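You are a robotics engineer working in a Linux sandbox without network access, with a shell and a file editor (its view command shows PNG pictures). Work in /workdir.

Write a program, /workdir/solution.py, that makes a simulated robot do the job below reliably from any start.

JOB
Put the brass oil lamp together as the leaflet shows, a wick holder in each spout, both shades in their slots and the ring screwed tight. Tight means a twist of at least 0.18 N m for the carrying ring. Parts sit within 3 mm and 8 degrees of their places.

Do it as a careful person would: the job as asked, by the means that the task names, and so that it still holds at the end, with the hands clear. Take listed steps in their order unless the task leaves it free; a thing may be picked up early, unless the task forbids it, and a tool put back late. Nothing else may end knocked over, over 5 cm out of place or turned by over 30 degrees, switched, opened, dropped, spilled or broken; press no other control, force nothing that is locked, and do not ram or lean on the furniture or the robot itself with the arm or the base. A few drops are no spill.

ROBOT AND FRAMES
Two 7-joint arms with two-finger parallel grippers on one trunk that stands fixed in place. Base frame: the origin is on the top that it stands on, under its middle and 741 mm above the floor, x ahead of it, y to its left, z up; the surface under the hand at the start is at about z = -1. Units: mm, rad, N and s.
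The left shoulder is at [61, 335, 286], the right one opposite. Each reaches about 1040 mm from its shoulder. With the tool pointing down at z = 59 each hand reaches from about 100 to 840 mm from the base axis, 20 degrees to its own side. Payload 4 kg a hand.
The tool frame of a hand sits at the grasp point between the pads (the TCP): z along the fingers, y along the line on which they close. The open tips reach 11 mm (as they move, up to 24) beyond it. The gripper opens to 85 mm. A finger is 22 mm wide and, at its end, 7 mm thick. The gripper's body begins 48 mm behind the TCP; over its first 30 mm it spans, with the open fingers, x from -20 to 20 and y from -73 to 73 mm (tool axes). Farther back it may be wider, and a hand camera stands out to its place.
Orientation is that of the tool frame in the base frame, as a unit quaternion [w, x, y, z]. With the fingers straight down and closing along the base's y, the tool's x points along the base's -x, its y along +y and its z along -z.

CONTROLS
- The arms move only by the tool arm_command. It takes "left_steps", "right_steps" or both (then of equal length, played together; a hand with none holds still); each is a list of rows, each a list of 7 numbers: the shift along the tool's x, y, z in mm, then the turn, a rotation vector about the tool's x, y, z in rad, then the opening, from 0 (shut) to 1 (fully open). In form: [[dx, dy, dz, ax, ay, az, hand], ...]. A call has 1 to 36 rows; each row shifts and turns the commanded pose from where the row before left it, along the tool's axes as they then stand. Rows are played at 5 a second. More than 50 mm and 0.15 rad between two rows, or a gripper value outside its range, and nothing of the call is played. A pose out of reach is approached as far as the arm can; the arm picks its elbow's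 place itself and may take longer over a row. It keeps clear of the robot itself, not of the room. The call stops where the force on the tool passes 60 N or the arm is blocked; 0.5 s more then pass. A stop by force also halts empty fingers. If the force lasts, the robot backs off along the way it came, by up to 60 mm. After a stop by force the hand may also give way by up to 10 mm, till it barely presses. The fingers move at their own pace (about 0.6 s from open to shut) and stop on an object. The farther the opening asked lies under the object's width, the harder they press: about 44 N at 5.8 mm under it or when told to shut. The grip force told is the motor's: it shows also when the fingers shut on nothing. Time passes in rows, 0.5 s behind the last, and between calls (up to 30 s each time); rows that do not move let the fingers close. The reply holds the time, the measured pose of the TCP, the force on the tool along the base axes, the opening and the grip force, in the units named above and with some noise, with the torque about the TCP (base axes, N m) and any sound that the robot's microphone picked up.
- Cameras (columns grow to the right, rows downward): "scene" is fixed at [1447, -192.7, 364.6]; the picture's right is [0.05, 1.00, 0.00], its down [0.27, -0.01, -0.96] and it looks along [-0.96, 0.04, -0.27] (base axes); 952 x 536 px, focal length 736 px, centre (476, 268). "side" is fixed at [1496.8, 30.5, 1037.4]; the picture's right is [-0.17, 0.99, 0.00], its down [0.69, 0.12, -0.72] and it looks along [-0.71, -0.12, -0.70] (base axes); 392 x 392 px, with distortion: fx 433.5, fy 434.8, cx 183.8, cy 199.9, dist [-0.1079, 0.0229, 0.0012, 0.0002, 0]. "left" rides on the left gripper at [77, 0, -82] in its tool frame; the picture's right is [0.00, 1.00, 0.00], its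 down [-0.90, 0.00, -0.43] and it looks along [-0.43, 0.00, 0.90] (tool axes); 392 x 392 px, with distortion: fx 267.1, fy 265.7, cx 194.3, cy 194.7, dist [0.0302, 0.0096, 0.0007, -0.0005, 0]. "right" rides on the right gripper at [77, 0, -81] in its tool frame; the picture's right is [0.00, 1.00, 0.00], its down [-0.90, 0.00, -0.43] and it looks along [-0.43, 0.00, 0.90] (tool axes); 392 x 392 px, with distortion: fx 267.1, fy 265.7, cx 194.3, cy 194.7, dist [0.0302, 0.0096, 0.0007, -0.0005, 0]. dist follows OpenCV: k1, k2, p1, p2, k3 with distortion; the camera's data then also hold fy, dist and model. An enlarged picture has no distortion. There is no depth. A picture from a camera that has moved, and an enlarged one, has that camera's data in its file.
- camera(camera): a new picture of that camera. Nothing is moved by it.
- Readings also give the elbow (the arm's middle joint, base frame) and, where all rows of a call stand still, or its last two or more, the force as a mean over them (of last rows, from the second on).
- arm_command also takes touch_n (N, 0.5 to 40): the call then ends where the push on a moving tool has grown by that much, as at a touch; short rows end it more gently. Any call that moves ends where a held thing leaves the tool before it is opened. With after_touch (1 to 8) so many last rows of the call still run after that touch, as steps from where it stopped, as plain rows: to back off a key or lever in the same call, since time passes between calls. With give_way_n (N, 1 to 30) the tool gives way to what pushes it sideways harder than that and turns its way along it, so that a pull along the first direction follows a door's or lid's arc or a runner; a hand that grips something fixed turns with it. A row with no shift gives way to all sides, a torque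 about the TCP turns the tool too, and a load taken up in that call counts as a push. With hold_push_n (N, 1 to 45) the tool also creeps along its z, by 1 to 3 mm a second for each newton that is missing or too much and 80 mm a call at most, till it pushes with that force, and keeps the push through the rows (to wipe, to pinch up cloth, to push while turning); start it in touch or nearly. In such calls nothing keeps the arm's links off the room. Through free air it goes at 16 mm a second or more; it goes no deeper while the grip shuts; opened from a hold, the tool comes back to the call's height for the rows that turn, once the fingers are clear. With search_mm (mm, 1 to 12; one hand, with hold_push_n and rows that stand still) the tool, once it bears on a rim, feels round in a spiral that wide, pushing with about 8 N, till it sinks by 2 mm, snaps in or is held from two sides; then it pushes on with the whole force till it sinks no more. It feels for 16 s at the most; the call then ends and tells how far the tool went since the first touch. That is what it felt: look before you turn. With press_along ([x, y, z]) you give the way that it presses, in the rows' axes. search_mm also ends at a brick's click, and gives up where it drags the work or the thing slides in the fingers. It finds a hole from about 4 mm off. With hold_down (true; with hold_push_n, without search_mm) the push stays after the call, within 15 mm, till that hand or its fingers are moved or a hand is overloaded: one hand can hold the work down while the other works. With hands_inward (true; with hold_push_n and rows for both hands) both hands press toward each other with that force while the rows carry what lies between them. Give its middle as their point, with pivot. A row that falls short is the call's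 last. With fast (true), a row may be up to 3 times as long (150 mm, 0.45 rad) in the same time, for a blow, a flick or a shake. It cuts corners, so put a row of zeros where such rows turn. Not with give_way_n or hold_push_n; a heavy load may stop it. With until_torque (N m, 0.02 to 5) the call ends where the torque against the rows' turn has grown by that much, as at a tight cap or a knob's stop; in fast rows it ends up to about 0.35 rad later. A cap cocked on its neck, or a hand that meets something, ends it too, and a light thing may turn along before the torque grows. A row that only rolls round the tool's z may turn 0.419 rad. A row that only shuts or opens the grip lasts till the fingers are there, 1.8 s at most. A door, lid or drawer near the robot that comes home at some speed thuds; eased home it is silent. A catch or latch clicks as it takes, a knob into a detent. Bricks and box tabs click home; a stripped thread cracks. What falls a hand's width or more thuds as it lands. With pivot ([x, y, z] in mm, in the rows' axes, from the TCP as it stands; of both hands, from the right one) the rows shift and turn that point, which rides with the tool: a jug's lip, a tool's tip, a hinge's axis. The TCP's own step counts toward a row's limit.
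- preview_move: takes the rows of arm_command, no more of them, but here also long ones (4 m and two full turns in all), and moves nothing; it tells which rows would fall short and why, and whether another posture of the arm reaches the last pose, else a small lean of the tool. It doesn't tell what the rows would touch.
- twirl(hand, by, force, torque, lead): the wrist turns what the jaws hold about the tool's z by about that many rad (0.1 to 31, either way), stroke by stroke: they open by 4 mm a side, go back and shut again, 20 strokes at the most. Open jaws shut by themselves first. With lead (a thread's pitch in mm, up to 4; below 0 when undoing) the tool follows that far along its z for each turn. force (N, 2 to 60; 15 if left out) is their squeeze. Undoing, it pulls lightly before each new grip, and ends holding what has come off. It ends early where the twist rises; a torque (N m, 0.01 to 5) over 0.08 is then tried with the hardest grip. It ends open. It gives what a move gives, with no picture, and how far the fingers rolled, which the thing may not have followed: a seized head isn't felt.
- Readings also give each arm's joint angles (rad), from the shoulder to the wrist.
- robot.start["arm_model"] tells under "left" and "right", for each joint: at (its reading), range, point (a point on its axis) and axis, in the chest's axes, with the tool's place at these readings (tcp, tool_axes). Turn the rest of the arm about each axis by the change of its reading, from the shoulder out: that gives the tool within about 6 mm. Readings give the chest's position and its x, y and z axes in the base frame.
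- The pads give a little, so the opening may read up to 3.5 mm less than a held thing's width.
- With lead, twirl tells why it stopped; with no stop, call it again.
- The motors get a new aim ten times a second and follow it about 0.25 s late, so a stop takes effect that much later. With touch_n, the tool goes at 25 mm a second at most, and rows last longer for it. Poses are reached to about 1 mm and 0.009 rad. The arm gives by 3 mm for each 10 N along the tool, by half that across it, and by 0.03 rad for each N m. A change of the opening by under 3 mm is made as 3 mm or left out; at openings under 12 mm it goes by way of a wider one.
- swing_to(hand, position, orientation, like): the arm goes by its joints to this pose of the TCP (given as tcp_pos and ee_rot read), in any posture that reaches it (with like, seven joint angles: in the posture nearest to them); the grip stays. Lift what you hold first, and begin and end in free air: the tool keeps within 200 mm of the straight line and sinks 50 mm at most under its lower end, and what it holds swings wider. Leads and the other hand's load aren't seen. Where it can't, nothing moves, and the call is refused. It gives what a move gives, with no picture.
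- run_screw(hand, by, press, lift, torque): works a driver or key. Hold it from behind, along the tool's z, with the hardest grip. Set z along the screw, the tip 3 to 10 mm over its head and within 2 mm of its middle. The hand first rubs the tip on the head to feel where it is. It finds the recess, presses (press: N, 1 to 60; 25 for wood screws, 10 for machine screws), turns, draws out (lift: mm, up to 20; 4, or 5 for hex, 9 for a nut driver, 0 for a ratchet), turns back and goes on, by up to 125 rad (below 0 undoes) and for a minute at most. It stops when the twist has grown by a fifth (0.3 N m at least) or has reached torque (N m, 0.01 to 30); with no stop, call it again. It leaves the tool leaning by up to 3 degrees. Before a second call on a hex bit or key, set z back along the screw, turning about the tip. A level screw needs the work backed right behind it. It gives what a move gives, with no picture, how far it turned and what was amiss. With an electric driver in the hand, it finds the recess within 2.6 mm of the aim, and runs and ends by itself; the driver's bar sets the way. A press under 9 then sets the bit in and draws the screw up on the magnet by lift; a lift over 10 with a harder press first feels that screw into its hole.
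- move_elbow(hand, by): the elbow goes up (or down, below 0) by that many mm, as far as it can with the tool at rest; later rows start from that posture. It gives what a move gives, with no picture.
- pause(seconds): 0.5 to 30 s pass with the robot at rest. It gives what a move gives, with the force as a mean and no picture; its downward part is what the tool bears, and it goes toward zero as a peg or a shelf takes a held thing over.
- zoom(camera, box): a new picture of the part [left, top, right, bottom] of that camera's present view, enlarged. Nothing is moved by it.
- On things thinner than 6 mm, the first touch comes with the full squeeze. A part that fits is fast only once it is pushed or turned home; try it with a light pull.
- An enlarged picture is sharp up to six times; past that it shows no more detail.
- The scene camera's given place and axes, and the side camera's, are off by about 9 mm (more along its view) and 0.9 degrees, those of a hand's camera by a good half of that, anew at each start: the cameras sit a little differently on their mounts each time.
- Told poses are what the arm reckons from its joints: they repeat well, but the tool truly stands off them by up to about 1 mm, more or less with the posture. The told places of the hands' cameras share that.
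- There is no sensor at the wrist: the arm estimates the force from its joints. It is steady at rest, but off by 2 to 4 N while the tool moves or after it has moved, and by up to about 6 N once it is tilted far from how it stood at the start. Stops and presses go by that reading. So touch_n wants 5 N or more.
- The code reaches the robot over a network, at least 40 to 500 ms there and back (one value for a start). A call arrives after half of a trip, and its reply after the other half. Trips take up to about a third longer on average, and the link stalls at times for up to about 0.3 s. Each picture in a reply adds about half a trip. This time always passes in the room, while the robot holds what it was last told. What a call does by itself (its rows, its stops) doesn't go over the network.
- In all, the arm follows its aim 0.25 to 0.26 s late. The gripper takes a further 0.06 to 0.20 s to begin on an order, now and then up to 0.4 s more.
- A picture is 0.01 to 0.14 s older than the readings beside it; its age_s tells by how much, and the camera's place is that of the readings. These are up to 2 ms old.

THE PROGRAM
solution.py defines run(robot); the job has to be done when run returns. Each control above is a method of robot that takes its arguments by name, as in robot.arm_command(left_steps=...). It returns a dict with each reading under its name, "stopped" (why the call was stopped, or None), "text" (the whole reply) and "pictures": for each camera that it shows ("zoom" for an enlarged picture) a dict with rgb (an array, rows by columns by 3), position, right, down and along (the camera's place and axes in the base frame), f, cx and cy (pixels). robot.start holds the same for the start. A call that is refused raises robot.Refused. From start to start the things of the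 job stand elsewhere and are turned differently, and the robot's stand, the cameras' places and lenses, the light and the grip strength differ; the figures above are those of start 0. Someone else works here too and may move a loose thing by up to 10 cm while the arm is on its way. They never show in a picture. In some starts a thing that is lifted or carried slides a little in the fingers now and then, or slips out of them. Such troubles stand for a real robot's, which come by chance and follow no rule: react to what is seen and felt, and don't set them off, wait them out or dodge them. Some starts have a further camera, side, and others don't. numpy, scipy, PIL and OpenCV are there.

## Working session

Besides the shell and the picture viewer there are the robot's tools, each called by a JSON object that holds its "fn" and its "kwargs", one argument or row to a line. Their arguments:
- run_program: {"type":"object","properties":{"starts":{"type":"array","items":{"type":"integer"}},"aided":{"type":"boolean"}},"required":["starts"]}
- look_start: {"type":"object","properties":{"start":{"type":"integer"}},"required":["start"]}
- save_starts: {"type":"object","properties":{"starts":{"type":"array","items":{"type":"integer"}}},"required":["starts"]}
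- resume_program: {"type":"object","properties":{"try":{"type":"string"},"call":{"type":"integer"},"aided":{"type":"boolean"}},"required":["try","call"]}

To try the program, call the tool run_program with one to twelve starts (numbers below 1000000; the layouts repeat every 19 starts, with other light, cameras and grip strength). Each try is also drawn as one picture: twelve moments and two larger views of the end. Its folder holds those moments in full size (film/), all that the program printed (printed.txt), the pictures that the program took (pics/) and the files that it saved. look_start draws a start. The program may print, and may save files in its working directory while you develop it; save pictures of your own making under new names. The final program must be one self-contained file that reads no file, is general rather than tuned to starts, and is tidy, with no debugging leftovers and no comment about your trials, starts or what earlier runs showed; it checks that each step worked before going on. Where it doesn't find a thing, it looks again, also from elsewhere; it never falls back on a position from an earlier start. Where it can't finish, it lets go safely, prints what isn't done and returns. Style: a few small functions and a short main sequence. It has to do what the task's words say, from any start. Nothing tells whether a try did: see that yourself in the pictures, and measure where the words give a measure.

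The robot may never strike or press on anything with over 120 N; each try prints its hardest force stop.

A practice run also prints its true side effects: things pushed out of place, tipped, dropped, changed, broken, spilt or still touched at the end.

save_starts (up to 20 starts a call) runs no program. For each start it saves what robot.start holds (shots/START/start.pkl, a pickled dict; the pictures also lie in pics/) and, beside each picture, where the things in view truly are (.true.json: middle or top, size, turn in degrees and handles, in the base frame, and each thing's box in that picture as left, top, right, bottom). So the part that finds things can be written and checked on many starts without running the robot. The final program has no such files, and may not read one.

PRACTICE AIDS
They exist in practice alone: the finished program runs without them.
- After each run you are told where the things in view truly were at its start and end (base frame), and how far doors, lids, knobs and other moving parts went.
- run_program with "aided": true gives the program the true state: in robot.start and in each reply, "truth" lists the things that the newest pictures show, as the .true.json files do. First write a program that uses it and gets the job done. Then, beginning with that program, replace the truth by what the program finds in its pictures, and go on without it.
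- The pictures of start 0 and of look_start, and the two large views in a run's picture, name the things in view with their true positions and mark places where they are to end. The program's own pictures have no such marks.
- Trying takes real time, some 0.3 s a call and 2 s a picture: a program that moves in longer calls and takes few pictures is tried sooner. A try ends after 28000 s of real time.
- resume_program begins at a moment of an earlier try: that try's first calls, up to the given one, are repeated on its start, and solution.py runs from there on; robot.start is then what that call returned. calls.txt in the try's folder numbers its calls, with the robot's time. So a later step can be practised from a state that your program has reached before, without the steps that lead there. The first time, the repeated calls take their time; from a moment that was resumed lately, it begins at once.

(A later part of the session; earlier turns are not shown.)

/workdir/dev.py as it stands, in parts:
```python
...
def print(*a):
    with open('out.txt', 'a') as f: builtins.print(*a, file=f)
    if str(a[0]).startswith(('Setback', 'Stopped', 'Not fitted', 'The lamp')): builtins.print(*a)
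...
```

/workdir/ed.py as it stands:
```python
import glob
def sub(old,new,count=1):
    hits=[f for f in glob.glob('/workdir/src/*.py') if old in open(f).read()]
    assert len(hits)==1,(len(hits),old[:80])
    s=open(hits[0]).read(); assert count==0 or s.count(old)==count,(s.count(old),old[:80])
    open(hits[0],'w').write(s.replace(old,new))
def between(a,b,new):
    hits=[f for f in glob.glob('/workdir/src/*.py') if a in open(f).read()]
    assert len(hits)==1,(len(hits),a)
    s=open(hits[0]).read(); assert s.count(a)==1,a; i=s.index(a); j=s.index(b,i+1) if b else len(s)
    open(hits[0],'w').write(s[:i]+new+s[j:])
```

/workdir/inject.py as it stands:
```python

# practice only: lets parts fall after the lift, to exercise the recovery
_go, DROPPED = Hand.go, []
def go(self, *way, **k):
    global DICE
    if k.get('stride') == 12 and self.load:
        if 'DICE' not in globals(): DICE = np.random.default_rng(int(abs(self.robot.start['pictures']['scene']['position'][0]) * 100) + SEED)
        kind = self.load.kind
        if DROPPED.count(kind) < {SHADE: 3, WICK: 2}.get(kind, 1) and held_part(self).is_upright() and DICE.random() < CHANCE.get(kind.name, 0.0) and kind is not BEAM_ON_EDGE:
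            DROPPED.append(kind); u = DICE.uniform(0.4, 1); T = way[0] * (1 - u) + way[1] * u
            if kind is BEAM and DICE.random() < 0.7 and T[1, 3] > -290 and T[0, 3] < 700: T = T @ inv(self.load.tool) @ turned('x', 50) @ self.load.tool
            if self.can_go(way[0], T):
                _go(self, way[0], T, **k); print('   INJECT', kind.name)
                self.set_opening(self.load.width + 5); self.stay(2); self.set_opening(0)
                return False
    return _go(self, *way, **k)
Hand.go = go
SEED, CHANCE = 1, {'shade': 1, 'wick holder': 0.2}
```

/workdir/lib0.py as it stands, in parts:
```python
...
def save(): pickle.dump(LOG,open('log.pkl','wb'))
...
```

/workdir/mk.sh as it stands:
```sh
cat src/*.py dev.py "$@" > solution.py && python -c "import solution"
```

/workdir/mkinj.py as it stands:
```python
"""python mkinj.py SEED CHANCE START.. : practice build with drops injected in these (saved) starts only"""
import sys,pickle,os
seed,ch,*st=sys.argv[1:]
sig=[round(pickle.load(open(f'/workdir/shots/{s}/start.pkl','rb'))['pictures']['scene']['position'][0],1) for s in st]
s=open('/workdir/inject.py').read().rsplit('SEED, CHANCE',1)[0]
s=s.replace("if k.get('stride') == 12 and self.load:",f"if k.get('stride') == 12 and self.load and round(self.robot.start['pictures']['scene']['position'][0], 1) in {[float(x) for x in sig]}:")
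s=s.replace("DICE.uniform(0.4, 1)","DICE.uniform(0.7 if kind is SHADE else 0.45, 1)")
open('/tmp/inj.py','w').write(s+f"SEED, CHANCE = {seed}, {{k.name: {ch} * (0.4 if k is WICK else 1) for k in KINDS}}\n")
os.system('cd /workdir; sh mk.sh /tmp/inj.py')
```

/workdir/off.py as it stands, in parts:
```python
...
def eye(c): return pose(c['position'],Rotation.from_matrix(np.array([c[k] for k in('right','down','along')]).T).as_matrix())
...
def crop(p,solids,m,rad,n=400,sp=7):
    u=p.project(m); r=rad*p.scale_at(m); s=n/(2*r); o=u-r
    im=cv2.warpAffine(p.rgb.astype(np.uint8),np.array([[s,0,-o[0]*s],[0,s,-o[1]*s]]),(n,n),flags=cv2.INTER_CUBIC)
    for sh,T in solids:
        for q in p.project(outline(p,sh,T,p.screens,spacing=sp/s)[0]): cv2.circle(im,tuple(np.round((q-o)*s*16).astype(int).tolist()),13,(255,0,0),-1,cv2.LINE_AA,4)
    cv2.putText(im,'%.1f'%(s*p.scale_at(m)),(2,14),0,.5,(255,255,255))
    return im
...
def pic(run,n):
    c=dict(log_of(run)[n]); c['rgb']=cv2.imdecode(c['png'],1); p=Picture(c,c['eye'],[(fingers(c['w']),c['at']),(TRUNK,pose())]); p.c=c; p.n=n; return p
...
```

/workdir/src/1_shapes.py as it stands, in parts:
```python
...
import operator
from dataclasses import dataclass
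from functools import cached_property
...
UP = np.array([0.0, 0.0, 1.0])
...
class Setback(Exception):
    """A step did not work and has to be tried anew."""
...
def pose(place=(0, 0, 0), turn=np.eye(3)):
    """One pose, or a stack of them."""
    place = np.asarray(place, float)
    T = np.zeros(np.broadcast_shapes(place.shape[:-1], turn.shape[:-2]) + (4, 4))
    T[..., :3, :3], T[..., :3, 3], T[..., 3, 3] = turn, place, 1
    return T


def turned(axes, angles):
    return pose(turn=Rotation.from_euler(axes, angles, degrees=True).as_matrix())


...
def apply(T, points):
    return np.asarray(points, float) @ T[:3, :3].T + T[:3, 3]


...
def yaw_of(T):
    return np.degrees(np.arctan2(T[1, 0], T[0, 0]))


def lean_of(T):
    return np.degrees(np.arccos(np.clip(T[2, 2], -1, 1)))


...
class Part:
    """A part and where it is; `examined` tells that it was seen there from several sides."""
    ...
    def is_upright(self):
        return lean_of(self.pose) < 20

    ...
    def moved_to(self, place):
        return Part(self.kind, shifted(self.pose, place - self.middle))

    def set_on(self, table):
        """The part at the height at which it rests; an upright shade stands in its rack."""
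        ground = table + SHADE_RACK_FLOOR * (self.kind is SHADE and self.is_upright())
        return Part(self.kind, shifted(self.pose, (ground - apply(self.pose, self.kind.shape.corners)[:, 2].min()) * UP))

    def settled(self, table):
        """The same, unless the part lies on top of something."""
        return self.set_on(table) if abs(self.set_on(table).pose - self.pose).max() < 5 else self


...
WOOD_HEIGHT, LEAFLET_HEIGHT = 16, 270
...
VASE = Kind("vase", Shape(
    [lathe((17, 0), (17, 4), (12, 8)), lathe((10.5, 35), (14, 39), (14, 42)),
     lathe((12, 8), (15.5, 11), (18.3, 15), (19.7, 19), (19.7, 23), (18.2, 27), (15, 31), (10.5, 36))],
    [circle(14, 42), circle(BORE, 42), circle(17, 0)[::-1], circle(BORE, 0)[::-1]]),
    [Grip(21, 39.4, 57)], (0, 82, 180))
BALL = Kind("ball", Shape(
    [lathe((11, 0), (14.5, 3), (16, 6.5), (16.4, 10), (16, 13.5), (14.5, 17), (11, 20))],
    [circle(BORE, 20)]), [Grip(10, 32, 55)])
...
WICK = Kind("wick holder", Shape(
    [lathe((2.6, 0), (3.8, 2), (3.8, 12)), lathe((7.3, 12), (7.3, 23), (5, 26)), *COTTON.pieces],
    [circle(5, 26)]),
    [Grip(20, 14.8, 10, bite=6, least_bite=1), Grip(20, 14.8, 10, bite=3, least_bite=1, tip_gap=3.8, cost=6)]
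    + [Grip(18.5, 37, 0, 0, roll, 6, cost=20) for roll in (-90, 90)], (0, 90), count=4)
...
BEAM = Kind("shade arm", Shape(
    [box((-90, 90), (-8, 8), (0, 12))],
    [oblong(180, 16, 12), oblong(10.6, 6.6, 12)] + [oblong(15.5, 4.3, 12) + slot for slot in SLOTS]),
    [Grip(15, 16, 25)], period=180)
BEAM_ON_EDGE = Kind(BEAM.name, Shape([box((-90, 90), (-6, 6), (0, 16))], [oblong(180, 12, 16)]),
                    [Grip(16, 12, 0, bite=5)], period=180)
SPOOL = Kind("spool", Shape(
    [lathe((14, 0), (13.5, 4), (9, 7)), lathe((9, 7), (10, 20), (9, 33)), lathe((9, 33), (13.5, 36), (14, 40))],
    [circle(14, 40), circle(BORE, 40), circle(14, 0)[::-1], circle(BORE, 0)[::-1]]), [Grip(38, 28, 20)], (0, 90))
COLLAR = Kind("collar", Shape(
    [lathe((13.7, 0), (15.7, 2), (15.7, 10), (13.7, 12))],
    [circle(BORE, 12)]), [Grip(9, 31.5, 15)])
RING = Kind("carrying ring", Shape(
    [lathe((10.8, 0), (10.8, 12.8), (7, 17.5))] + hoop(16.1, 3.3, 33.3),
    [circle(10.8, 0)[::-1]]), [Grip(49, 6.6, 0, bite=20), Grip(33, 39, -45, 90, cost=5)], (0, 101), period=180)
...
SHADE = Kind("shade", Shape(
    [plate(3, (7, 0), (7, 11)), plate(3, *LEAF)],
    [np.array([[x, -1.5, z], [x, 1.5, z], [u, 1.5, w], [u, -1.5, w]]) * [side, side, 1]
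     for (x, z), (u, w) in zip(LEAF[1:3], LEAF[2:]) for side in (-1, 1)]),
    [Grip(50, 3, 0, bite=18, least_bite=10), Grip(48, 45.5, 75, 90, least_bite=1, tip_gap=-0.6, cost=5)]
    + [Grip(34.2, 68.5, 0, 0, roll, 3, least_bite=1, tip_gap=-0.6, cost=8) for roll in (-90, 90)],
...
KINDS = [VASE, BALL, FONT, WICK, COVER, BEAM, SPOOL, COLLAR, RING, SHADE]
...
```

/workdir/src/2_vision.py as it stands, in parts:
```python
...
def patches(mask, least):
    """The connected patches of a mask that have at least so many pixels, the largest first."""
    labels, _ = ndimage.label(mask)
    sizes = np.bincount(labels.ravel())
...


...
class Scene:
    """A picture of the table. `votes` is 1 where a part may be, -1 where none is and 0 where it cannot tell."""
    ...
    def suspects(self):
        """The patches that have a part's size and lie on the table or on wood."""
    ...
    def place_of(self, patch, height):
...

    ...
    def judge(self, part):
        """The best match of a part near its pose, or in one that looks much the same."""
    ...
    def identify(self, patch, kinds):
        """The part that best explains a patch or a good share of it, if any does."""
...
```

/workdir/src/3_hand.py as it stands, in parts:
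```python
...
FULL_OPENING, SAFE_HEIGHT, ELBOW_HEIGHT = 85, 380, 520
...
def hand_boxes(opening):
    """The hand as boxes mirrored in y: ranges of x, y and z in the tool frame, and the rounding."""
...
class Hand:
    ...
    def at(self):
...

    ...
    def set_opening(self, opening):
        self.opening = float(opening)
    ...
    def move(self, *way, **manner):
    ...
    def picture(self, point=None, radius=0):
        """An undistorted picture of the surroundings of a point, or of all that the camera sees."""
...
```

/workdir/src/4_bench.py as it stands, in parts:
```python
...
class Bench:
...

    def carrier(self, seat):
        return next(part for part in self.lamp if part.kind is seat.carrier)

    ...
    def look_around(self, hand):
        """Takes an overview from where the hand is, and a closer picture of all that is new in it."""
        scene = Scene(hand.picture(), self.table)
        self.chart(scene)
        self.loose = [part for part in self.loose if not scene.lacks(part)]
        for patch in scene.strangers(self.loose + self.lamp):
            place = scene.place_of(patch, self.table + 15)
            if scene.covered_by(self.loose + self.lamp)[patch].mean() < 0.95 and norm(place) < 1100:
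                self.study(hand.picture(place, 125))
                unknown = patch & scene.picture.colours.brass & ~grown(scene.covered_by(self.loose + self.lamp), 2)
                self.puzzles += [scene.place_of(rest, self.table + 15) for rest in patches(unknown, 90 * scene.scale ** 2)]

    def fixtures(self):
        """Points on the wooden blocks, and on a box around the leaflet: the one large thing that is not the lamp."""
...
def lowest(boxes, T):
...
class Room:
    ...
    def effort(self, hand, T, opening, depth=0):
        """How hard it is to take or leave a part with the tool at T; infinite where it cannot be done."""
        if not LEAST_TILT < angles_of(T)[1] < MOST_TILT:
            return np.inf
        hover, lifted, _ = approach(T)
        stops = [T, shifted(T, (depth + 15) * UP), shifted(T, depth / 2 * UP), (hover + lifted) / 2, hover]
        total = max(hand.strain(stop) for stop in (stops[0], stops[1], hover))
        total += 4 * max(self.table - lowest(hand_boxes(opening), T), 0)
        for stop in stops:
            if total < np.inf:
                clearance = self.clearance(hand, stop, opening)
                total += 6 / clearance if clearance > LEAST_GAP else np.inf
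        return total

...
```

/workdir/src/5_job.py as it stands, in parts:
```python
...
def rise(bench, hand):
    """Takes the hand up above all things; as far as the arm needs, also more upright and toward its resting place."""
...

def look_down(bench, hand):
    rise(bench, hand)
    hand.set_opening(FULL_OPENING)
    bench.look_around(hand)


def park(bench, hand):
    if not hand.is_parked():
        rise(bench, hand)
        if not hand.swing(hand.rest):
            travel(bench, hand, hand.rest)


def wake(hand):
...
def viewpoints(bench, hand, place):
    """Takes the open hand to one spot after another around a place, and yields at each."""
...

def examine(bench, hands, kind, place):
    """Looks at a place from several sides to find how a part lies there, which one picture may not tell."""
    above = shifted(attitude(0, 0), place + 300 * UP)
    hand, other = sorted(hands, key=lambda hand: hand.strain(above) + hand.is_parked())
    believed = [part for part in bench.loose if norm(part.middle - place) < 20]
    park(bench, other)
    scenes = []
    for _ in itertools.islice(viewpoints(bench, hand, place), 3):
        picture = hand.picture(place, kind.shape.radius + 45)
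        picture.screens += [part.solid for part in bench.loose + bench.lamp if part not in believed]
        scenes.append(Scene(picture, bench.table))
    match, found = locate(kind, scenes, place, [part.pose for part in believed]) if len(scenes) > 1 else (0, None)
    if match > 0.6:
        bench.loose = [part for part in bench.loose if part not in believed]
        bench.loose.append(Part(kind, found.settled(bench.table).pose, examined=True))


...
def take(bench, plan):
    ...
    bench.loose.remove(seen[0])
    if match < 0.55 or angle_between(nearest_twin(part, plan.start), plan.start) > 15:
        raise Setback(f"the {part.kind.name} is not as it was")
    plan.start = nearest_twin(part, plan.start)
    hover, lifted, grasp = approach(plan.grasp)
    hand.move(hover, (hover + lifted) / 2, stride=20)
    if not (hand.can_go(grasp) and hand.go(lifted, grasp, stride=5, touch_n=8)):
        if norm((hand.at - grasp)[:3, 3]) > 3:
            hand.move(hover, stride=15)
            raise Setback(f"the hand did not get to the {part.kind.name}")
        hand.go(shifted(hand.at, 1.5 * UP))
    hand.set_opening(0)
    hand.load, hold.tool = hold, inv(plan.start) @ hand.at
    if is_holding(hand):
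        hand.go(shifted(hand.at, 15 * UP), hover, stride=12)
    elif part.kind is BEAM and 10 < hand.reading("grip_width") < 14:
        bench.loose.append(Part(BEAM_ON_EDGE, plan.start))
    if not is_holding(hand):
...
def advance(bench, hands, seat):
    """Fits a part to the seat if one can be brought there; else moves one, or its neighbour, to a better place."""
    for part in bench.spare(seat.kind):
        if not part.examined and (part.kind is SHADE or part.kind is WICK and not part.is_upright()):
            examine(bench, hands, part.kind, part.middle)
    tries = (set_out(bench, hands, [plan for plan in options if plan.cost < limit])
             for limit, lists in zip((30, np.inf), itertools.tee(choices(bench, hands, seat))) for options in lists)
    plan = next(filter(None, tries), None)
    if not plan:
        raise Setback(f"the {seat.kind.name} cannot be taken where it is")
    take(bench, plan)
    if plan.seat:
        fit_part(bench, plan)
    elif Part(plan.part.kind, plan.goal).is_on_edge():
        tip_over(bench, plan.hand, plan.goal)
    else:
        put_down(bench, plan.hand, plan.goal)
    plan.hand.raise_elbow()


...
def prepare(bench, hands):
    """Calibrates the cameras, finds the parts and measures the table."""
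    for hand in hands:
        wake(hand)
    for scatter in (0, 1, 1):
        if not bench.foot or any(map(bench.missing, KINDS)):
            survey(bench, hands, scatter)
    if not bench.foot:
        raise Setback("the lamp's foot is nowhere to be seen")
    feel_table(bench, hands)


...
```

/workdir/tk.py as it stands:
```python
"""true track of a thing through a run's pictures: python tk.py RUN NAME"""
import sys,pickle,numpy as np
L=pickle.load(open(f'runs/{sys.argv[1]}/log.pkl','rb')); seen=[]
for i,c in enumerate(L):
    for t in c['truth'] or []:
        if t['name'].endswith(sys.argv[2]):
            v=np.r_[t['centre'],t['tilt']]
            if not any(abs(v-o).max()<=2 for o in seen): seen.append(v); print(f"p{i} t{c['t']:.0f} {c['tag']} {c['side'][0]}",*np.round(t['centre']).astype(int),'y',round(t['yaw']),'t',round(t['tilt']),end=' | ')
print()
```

```bash
cd /workdir; python tk.py 020_start101 wick 2>&1 | tail -12 | cut -c1-150; grep -vE "^#" runs/020_start101/out.txt | awk '/== wick/{n++} n>=4' | awk '/== font cover/{exit} 1' | grep -v "Setback\|advance\|located" | sed -E 's/ +/ /g; s/([0-9]\.[0-9])[0-9]/\1/g' | cut -c1-140 | head -40
```

```text
== wick holder [ 86.1 -64.1 -2.1] [163.7 0.7 91.3] cpu 89 call 375
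 plans 0
 plans 0
 plans 13
 plan wick holder aside 29 left take [73.6 18.6] leave [60. 20.] w 14.8 [-22.5 0. 12.7]
 !! take the wick holder is not in the hand
== wick holder [161.8 -37.9 -2.7 ] [-15.9 -0. 90.0] cpu 278 call 407
 examined wick holder [156.6 -56.3 -2.7] [163.6 -37.3 -2.7] [-15.4 17.2 89.7] err [ 0.6 1.8 -1.6] true yaw 164.0 tilt 90 pic 89
 plans 21
 plan wick holder fit 13 left take [-105.4 -29.7] leave [-111.1 60. ] w 14.8 [-17.3 -0. 32.6 ]
 !! take the hand did not get to the wick holder
 examined wick holder [ 605.3 -665.3 4.9] False err [ 2.6 -1.7 -1.0] true yaw 10.0 tilt 0 pic 95
 examined wick holder [ 579. -770.0 4.9] False err [ 2.6 -1.7 -1.0] true yaw 10.0 tilt 0 pic 95
 examined wick holder [ 409.3 -532.2 5.5 ] False err [ 2.6 -1.7 -1.0] true yaw 10.0 tilt 0 pic 98
 examined wick holder [ 520.0 -476.8 5.5 ] False err [ 2.6 -1.7 -1.0] true yaw 10.0 tilt 0 pic 101
 examined wick holder [ 590.7 -637.4 5.5 ] False err [ 2.6 -1.7 -1.0] true yaw 10.0 tilt 0 pic 104
 examined wick holder [ 374.6 -387.7 5.5 ] False err [ 2.6 -1.7 -1.0] true yaw 10.0 tilt 0 pic 107
 examined wick holder [ 312.4 -897.4 5.5 ] False err [ 2.6 -1.7 -1.0] true yaw 10.0 tilt 0 pic 110
 examined wick holder [616.6 -91.9 5.5] False err [ 2.6 -1.7 -1.0] true yaw 10.0 tilt 0 pic 113
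 examined wick holder [ 659.2 -107.3 5.5 ] False err [ 2.6 -1.7 -1.0] true yaw 10.0 tilt 0 pic 116
 table -10.0 foot [ 366.7 -156.0 -10.0] [143.8 0. 0. ] puzzles [[375.0, -385.0, 5.0], [444.0, -681.0, 5.0], [522.0, -474.0, 5.0], [418.0, -5
 table -10.0 foot [ 366.7 -156.0 -10.0] [143.8 0. 0. ] puzzles [[375.0, -385.0, 5.0], [444.0, -681.0, 5.0], [522.0, -474.0, 5.0], [418.0, -5
== wick holder [161.6 -38.9 -2.7] [-15.8 0. 89.9] cpu 363 call 724
 examined wick holder [156.4 -57.3 -2.7] [164. -38.0 -2.0] [-15.8 0.6 91.6] err [ 0.9 1.1 -1.5] true yaw 164.0 tilt 90 pic 172
 plans 21
 plan wick holder fit 18 left take [-105.3 -31.7] leave [-111.1 60. ] w 14.8 [-17.3 -0. 32.6 ]
 !! take the hand did not get to the wick holder
 examined wick holder [ 463.0 -560.5 4.9] False err [ 2.6 -1.7 -1.0] true yaw 10.0 tilt 0 pic 179
 examined wick holder [ 181.1 -893.9 4.9] False err [ 2.6 -1.7 -1.0] true yaw 10.0 tilt 0 pic 182
 examined wick holder [ 418.3 -521.9 4.9] False err [ 2.6 -1.7 -1.0] true yaw 10.0 tilt 0 pic 185
 examined wick holder [ 522.0 -473.9 4.9] False err [ 2.6 -1.7 -1.0] true yaw 10.0 tilt 0 pic 188
 examined wick holder [ 444.0 -681.4 4.9] False err [ 2.6 -1.7 -1.0] true yaw 10.0 tilt 0 pic 191
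 examined wick holder [ 374.5 -385.2 4.9] False err [ 2.6 -1.7 -1.0] true yaw 10.0 tilt 0 pic 194
 table -10.0 foot [ 366.7 -156.0 -10.0] [143.8 0. 0. ] puzzles [[287.0, -947.0, 5.0], [273.0, -900.0, 5.0], [378.0, -389.0, 5.0], [518.0, -4
== wick holder [160.8 -37.6 -2.6] [-15.5 0. 90.1] cpu 428 call 953
 examined wick holder [155.6 -56.1 -2.7] [164.7 -37.2 -2.2] [-16.1 -37.7 91.4] err [ 1.8 1.9 -1.6] true yaw 164.0 tilt 90 pic 226
 plans 21
 plan wick holder fit 18 left take [75.0 36.1] leave [173.8 -55. ] w 14.8 [ 6.8 -0. 34.5]
 took [162.5 -38.1 -2.2] [-19.9 -74.9 94.2] err [-0.5 1.0 -1.6] true yaw 164.0 tilt 90 pic 227 q [0.8]
 in hand moved [ 0.2 -0.3 -0.3] [-0.2 -0.2 0.3] err [ 0.6 0.7 -0.5] true yaw -128.0 tilt 1 pic 228 q [0.8 0.7 0.8 0.8 0.8 0.8 0.8]
```

```bash
cd /workdir; cat > /tmp/e.py <<'E'
import sys; sys.path.insert(0,'/workdir')
from ed import *
sub('(0, 82, 180))','(0, 82, 108, 180))')
sub('''    def set_on(self, table):
''','''    def plain(self):
        """The same part, told as upright where it looks the same as an upright one."""
        kind = BEAM_ON_EDGE if self.kind is BEAM and abs(self.pose[2, 1]) > 0.7 else self.kind
        if kind is BEAM_ON_EDGE or kind in (BALL, BEAM, SPOOL, COLLAR) and lean_of(self.pose) > 160:
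            return Part(kind, turned("z", yaw_of(self.pose))).moved_to(self.middle)
        return self

    def set_on(self, table):
''')
sub('''        bench.loose.append(Part(kind, found.settled(bench.table).pose, examined=True))''','''        bench.loose.append(replace(found.plain().settled(bench.table), examined=True))''')
sub('from dataclasses import dataclass','from dataclasses import dataclass, replace')
sub('''    def carrier(self, seat):
''','''    def knows_all(self):
        return self.foot is not None and not any(map(self.missing, KINDS))

    def carrier(self, seat):
''')
sub('''                self.puzzles += [scene.place_of(rest, self.table + 15) for rest in patches(unknown, 90 * scene.scale ** 2)]
''','''                places = [scene.place_of(rest, self.table + 15) for rest in patches(unknown, 90 * scene.scale ** 2)]
                self.puzzles += [place for place in places if self.is_in_sight(place, scene.picture.eye[:3, 3])]
        if self.knows_all():
            self.puzzles.clear()

    def is_in_sight(self, place, eye):
        """Whether the line of sight to a place passes the leaflet by."""
        points = self.fixtures()
        leaflet = cKDTree(points[points[:, 2] > self.table + WOOD_HEIGHT + 1])
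        return leaflet.query(np.linspace(place, eye, 60))[0].min() > 20
''')
sub('''        if not bench.foot or any(map(bench.missing, KINDS)):
''','''        if not bench.knows_all():
''')
sub('''def look_down(bench, hand):
    rise(bench, hand)
    hand.set_opening(FULL_OPENING)
    bench.look_around(hand)


''','')
sub('''def examine(bench, hands, kind, place):
''','''def look_down(bench, hand):
    """Looks at the table around the hand; from more than one side if a part is not to be seen."""
    place = hand.at[:3, 3]
    rise(bench, hand)
    hand.set_opening(FULL_OPENING)
    for _ in itertools.chain([None], itertools.islice(viewpoints(bench, hand, place), 3)):
        bench.look_around(hand)
        if bench.knows_all():
            break


def examine(bench, hands, kind, place):
''')
sub('''part.kind is SHADE or part.kind is WICK and not part.is_upright()):''','''part.kind is SHADE or part.kind is not RING and not part.is_upright()):''')
sub('''            hand.move(hover, stride=15)
            raise Setback(f"the hand did not''','''            bench.loose.append(part)
            hand.move(hover, stride=15)
            raise Setback(f"the hand did not''')
sub('''        total += 4 * max(self.table - lowest(hand_boxes(opening), T), 0)
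''','''        total += 4 * max(self.table - lowest(hand_boxes(opening), T), 0) + 10 * abs(T[2, 1])
''')
E
python /tmp/e.py; sh mk.sh; cat > /tmp/t5.py <<'E'
import sys; sys.path.insert(0,'/workdir')
from off import *
p=pic('020_start16',145); sc=Scene(p,-9.3); t=[t for t in p.c['truth'] if 'vase' in t['name']][0]
for patch in sc.suspects():
    part=sc.identify(patch,[VASE])
    if part: print(sc.judge(part)[0],lean_of(part.pose),apply(part.pose,21*UP)-t['centre']); Image.fromarray(crop(p,[part.solid],part.middle,40,300)).save('/tmp/m.png')
E
python /tmp/t5.py; (DROP='turned("x",108)' timeout 560 python mock.py 16 drop:1 | tail -3); grep -v "^#" /tmp/mock16/out.txt | sed -n 3,16p | cut -c1-140
```

```text
0.9030232439006751 108.4719299502875 [ 0.02  0.48 -0.46]
== vase [ 493.08 -341.32   -9.87] [0. 0. 0.] cpu 57 call 74
   plans 109
   plan vase fit 6 left take [-15.  55.] leave [-8.09 55.  ] w 39.4 [-17.2  -0.   19.8]
   took [ 493.66 -340.92   -8.95] [-15.   0.  -0.]  pic 32 q [0.8]
   !! advance the left hand did not get through
Setback: the left hand did not get through.
== vase [499.07 -99.01  16.78] [  0.26   0.01 108.7 ] cpu 63 call 131
   located 3 0.66 [ 499.21 -100.41   17.74] [-156.72  -50.22 -119.42]
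   examined vase [ 499.15 -118.02   10.34] [ 499.21 -100.41   16.62] [-156.72  -50.22 -119.42]  pic 39
   plans 0
   plans 0
   plans 0
   plans 0
   plans 0
```

```bash
cd /workdir; grep -c Traceback /tmp/mock16/out.txt; grep -n "drop" mock.py | cut -c1-220; (DROP='turned("x",90)' timeout 560 python mock.py 9 drop:9 | tail -3); grep -v "^#" /tmp/mock9/out.txt | awk '/== shade arm/{f=1} f' | head -16 | cut -c1-140
```

```text
0
1:"""Crude offline robot for smoke tests: python mock.py START [events]; events like drop:3 move:2 (n-th grip)"""
44:                elif (f'drop:{s.grips}' in s.events or 'drop:'+p.kind.name in s.events) and s.T[h][2,3]>130:
45:                    s.events=[e for e in s.events if e!='drop:'+p.kind.name]
== shade arm [ 709.1  -245.23  -10.14] [154.98   0.     0.  ] cpu 122 call 353
   plans 21
   plan shade arm fit 7 right take [-25.02  25.  ] leave [-41.11  25.  ] w 16 [-6.34 -0.   27.17]
   took [ 709.8  -244.83   -9.49] [-24.97  -0.    -0.  ]  pic 61 q [1.]
   !! advance the right hand did not get through
Setback: the right hand did not get through.
   located 3 0.93 [ 499.41 -100.4    -1.68] [-0.03  0.28 89.39]
   examined shade arm [ 499.56 -105.84    4.86] [ 499.41 -106.44  -10.14] [-0.03  0.    0.  ]  pic 72
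== shade arm [ 499.41 -106.44  -10.14] [-0.03  0.    0.  ] cpu 154 call 431
   plans 0
   plans 0
   plans 0
   plans 458
   plan shade arm aside 30 right take [-0.03  0.  ] leave [-0.  0.] w 12 [ 0.   -0.   35.64]
   !! take the shade arm is not in the hand
   !! advance the shade arm is not in the hand
```

```bash
cd /workdir; python mkinj.py 2 0.3 5 9 16 0 1 4 10 12 13 14 17 19; python -c "import ast;ast.parse(open('solution.py').read())"
```

```text
(no output)
```

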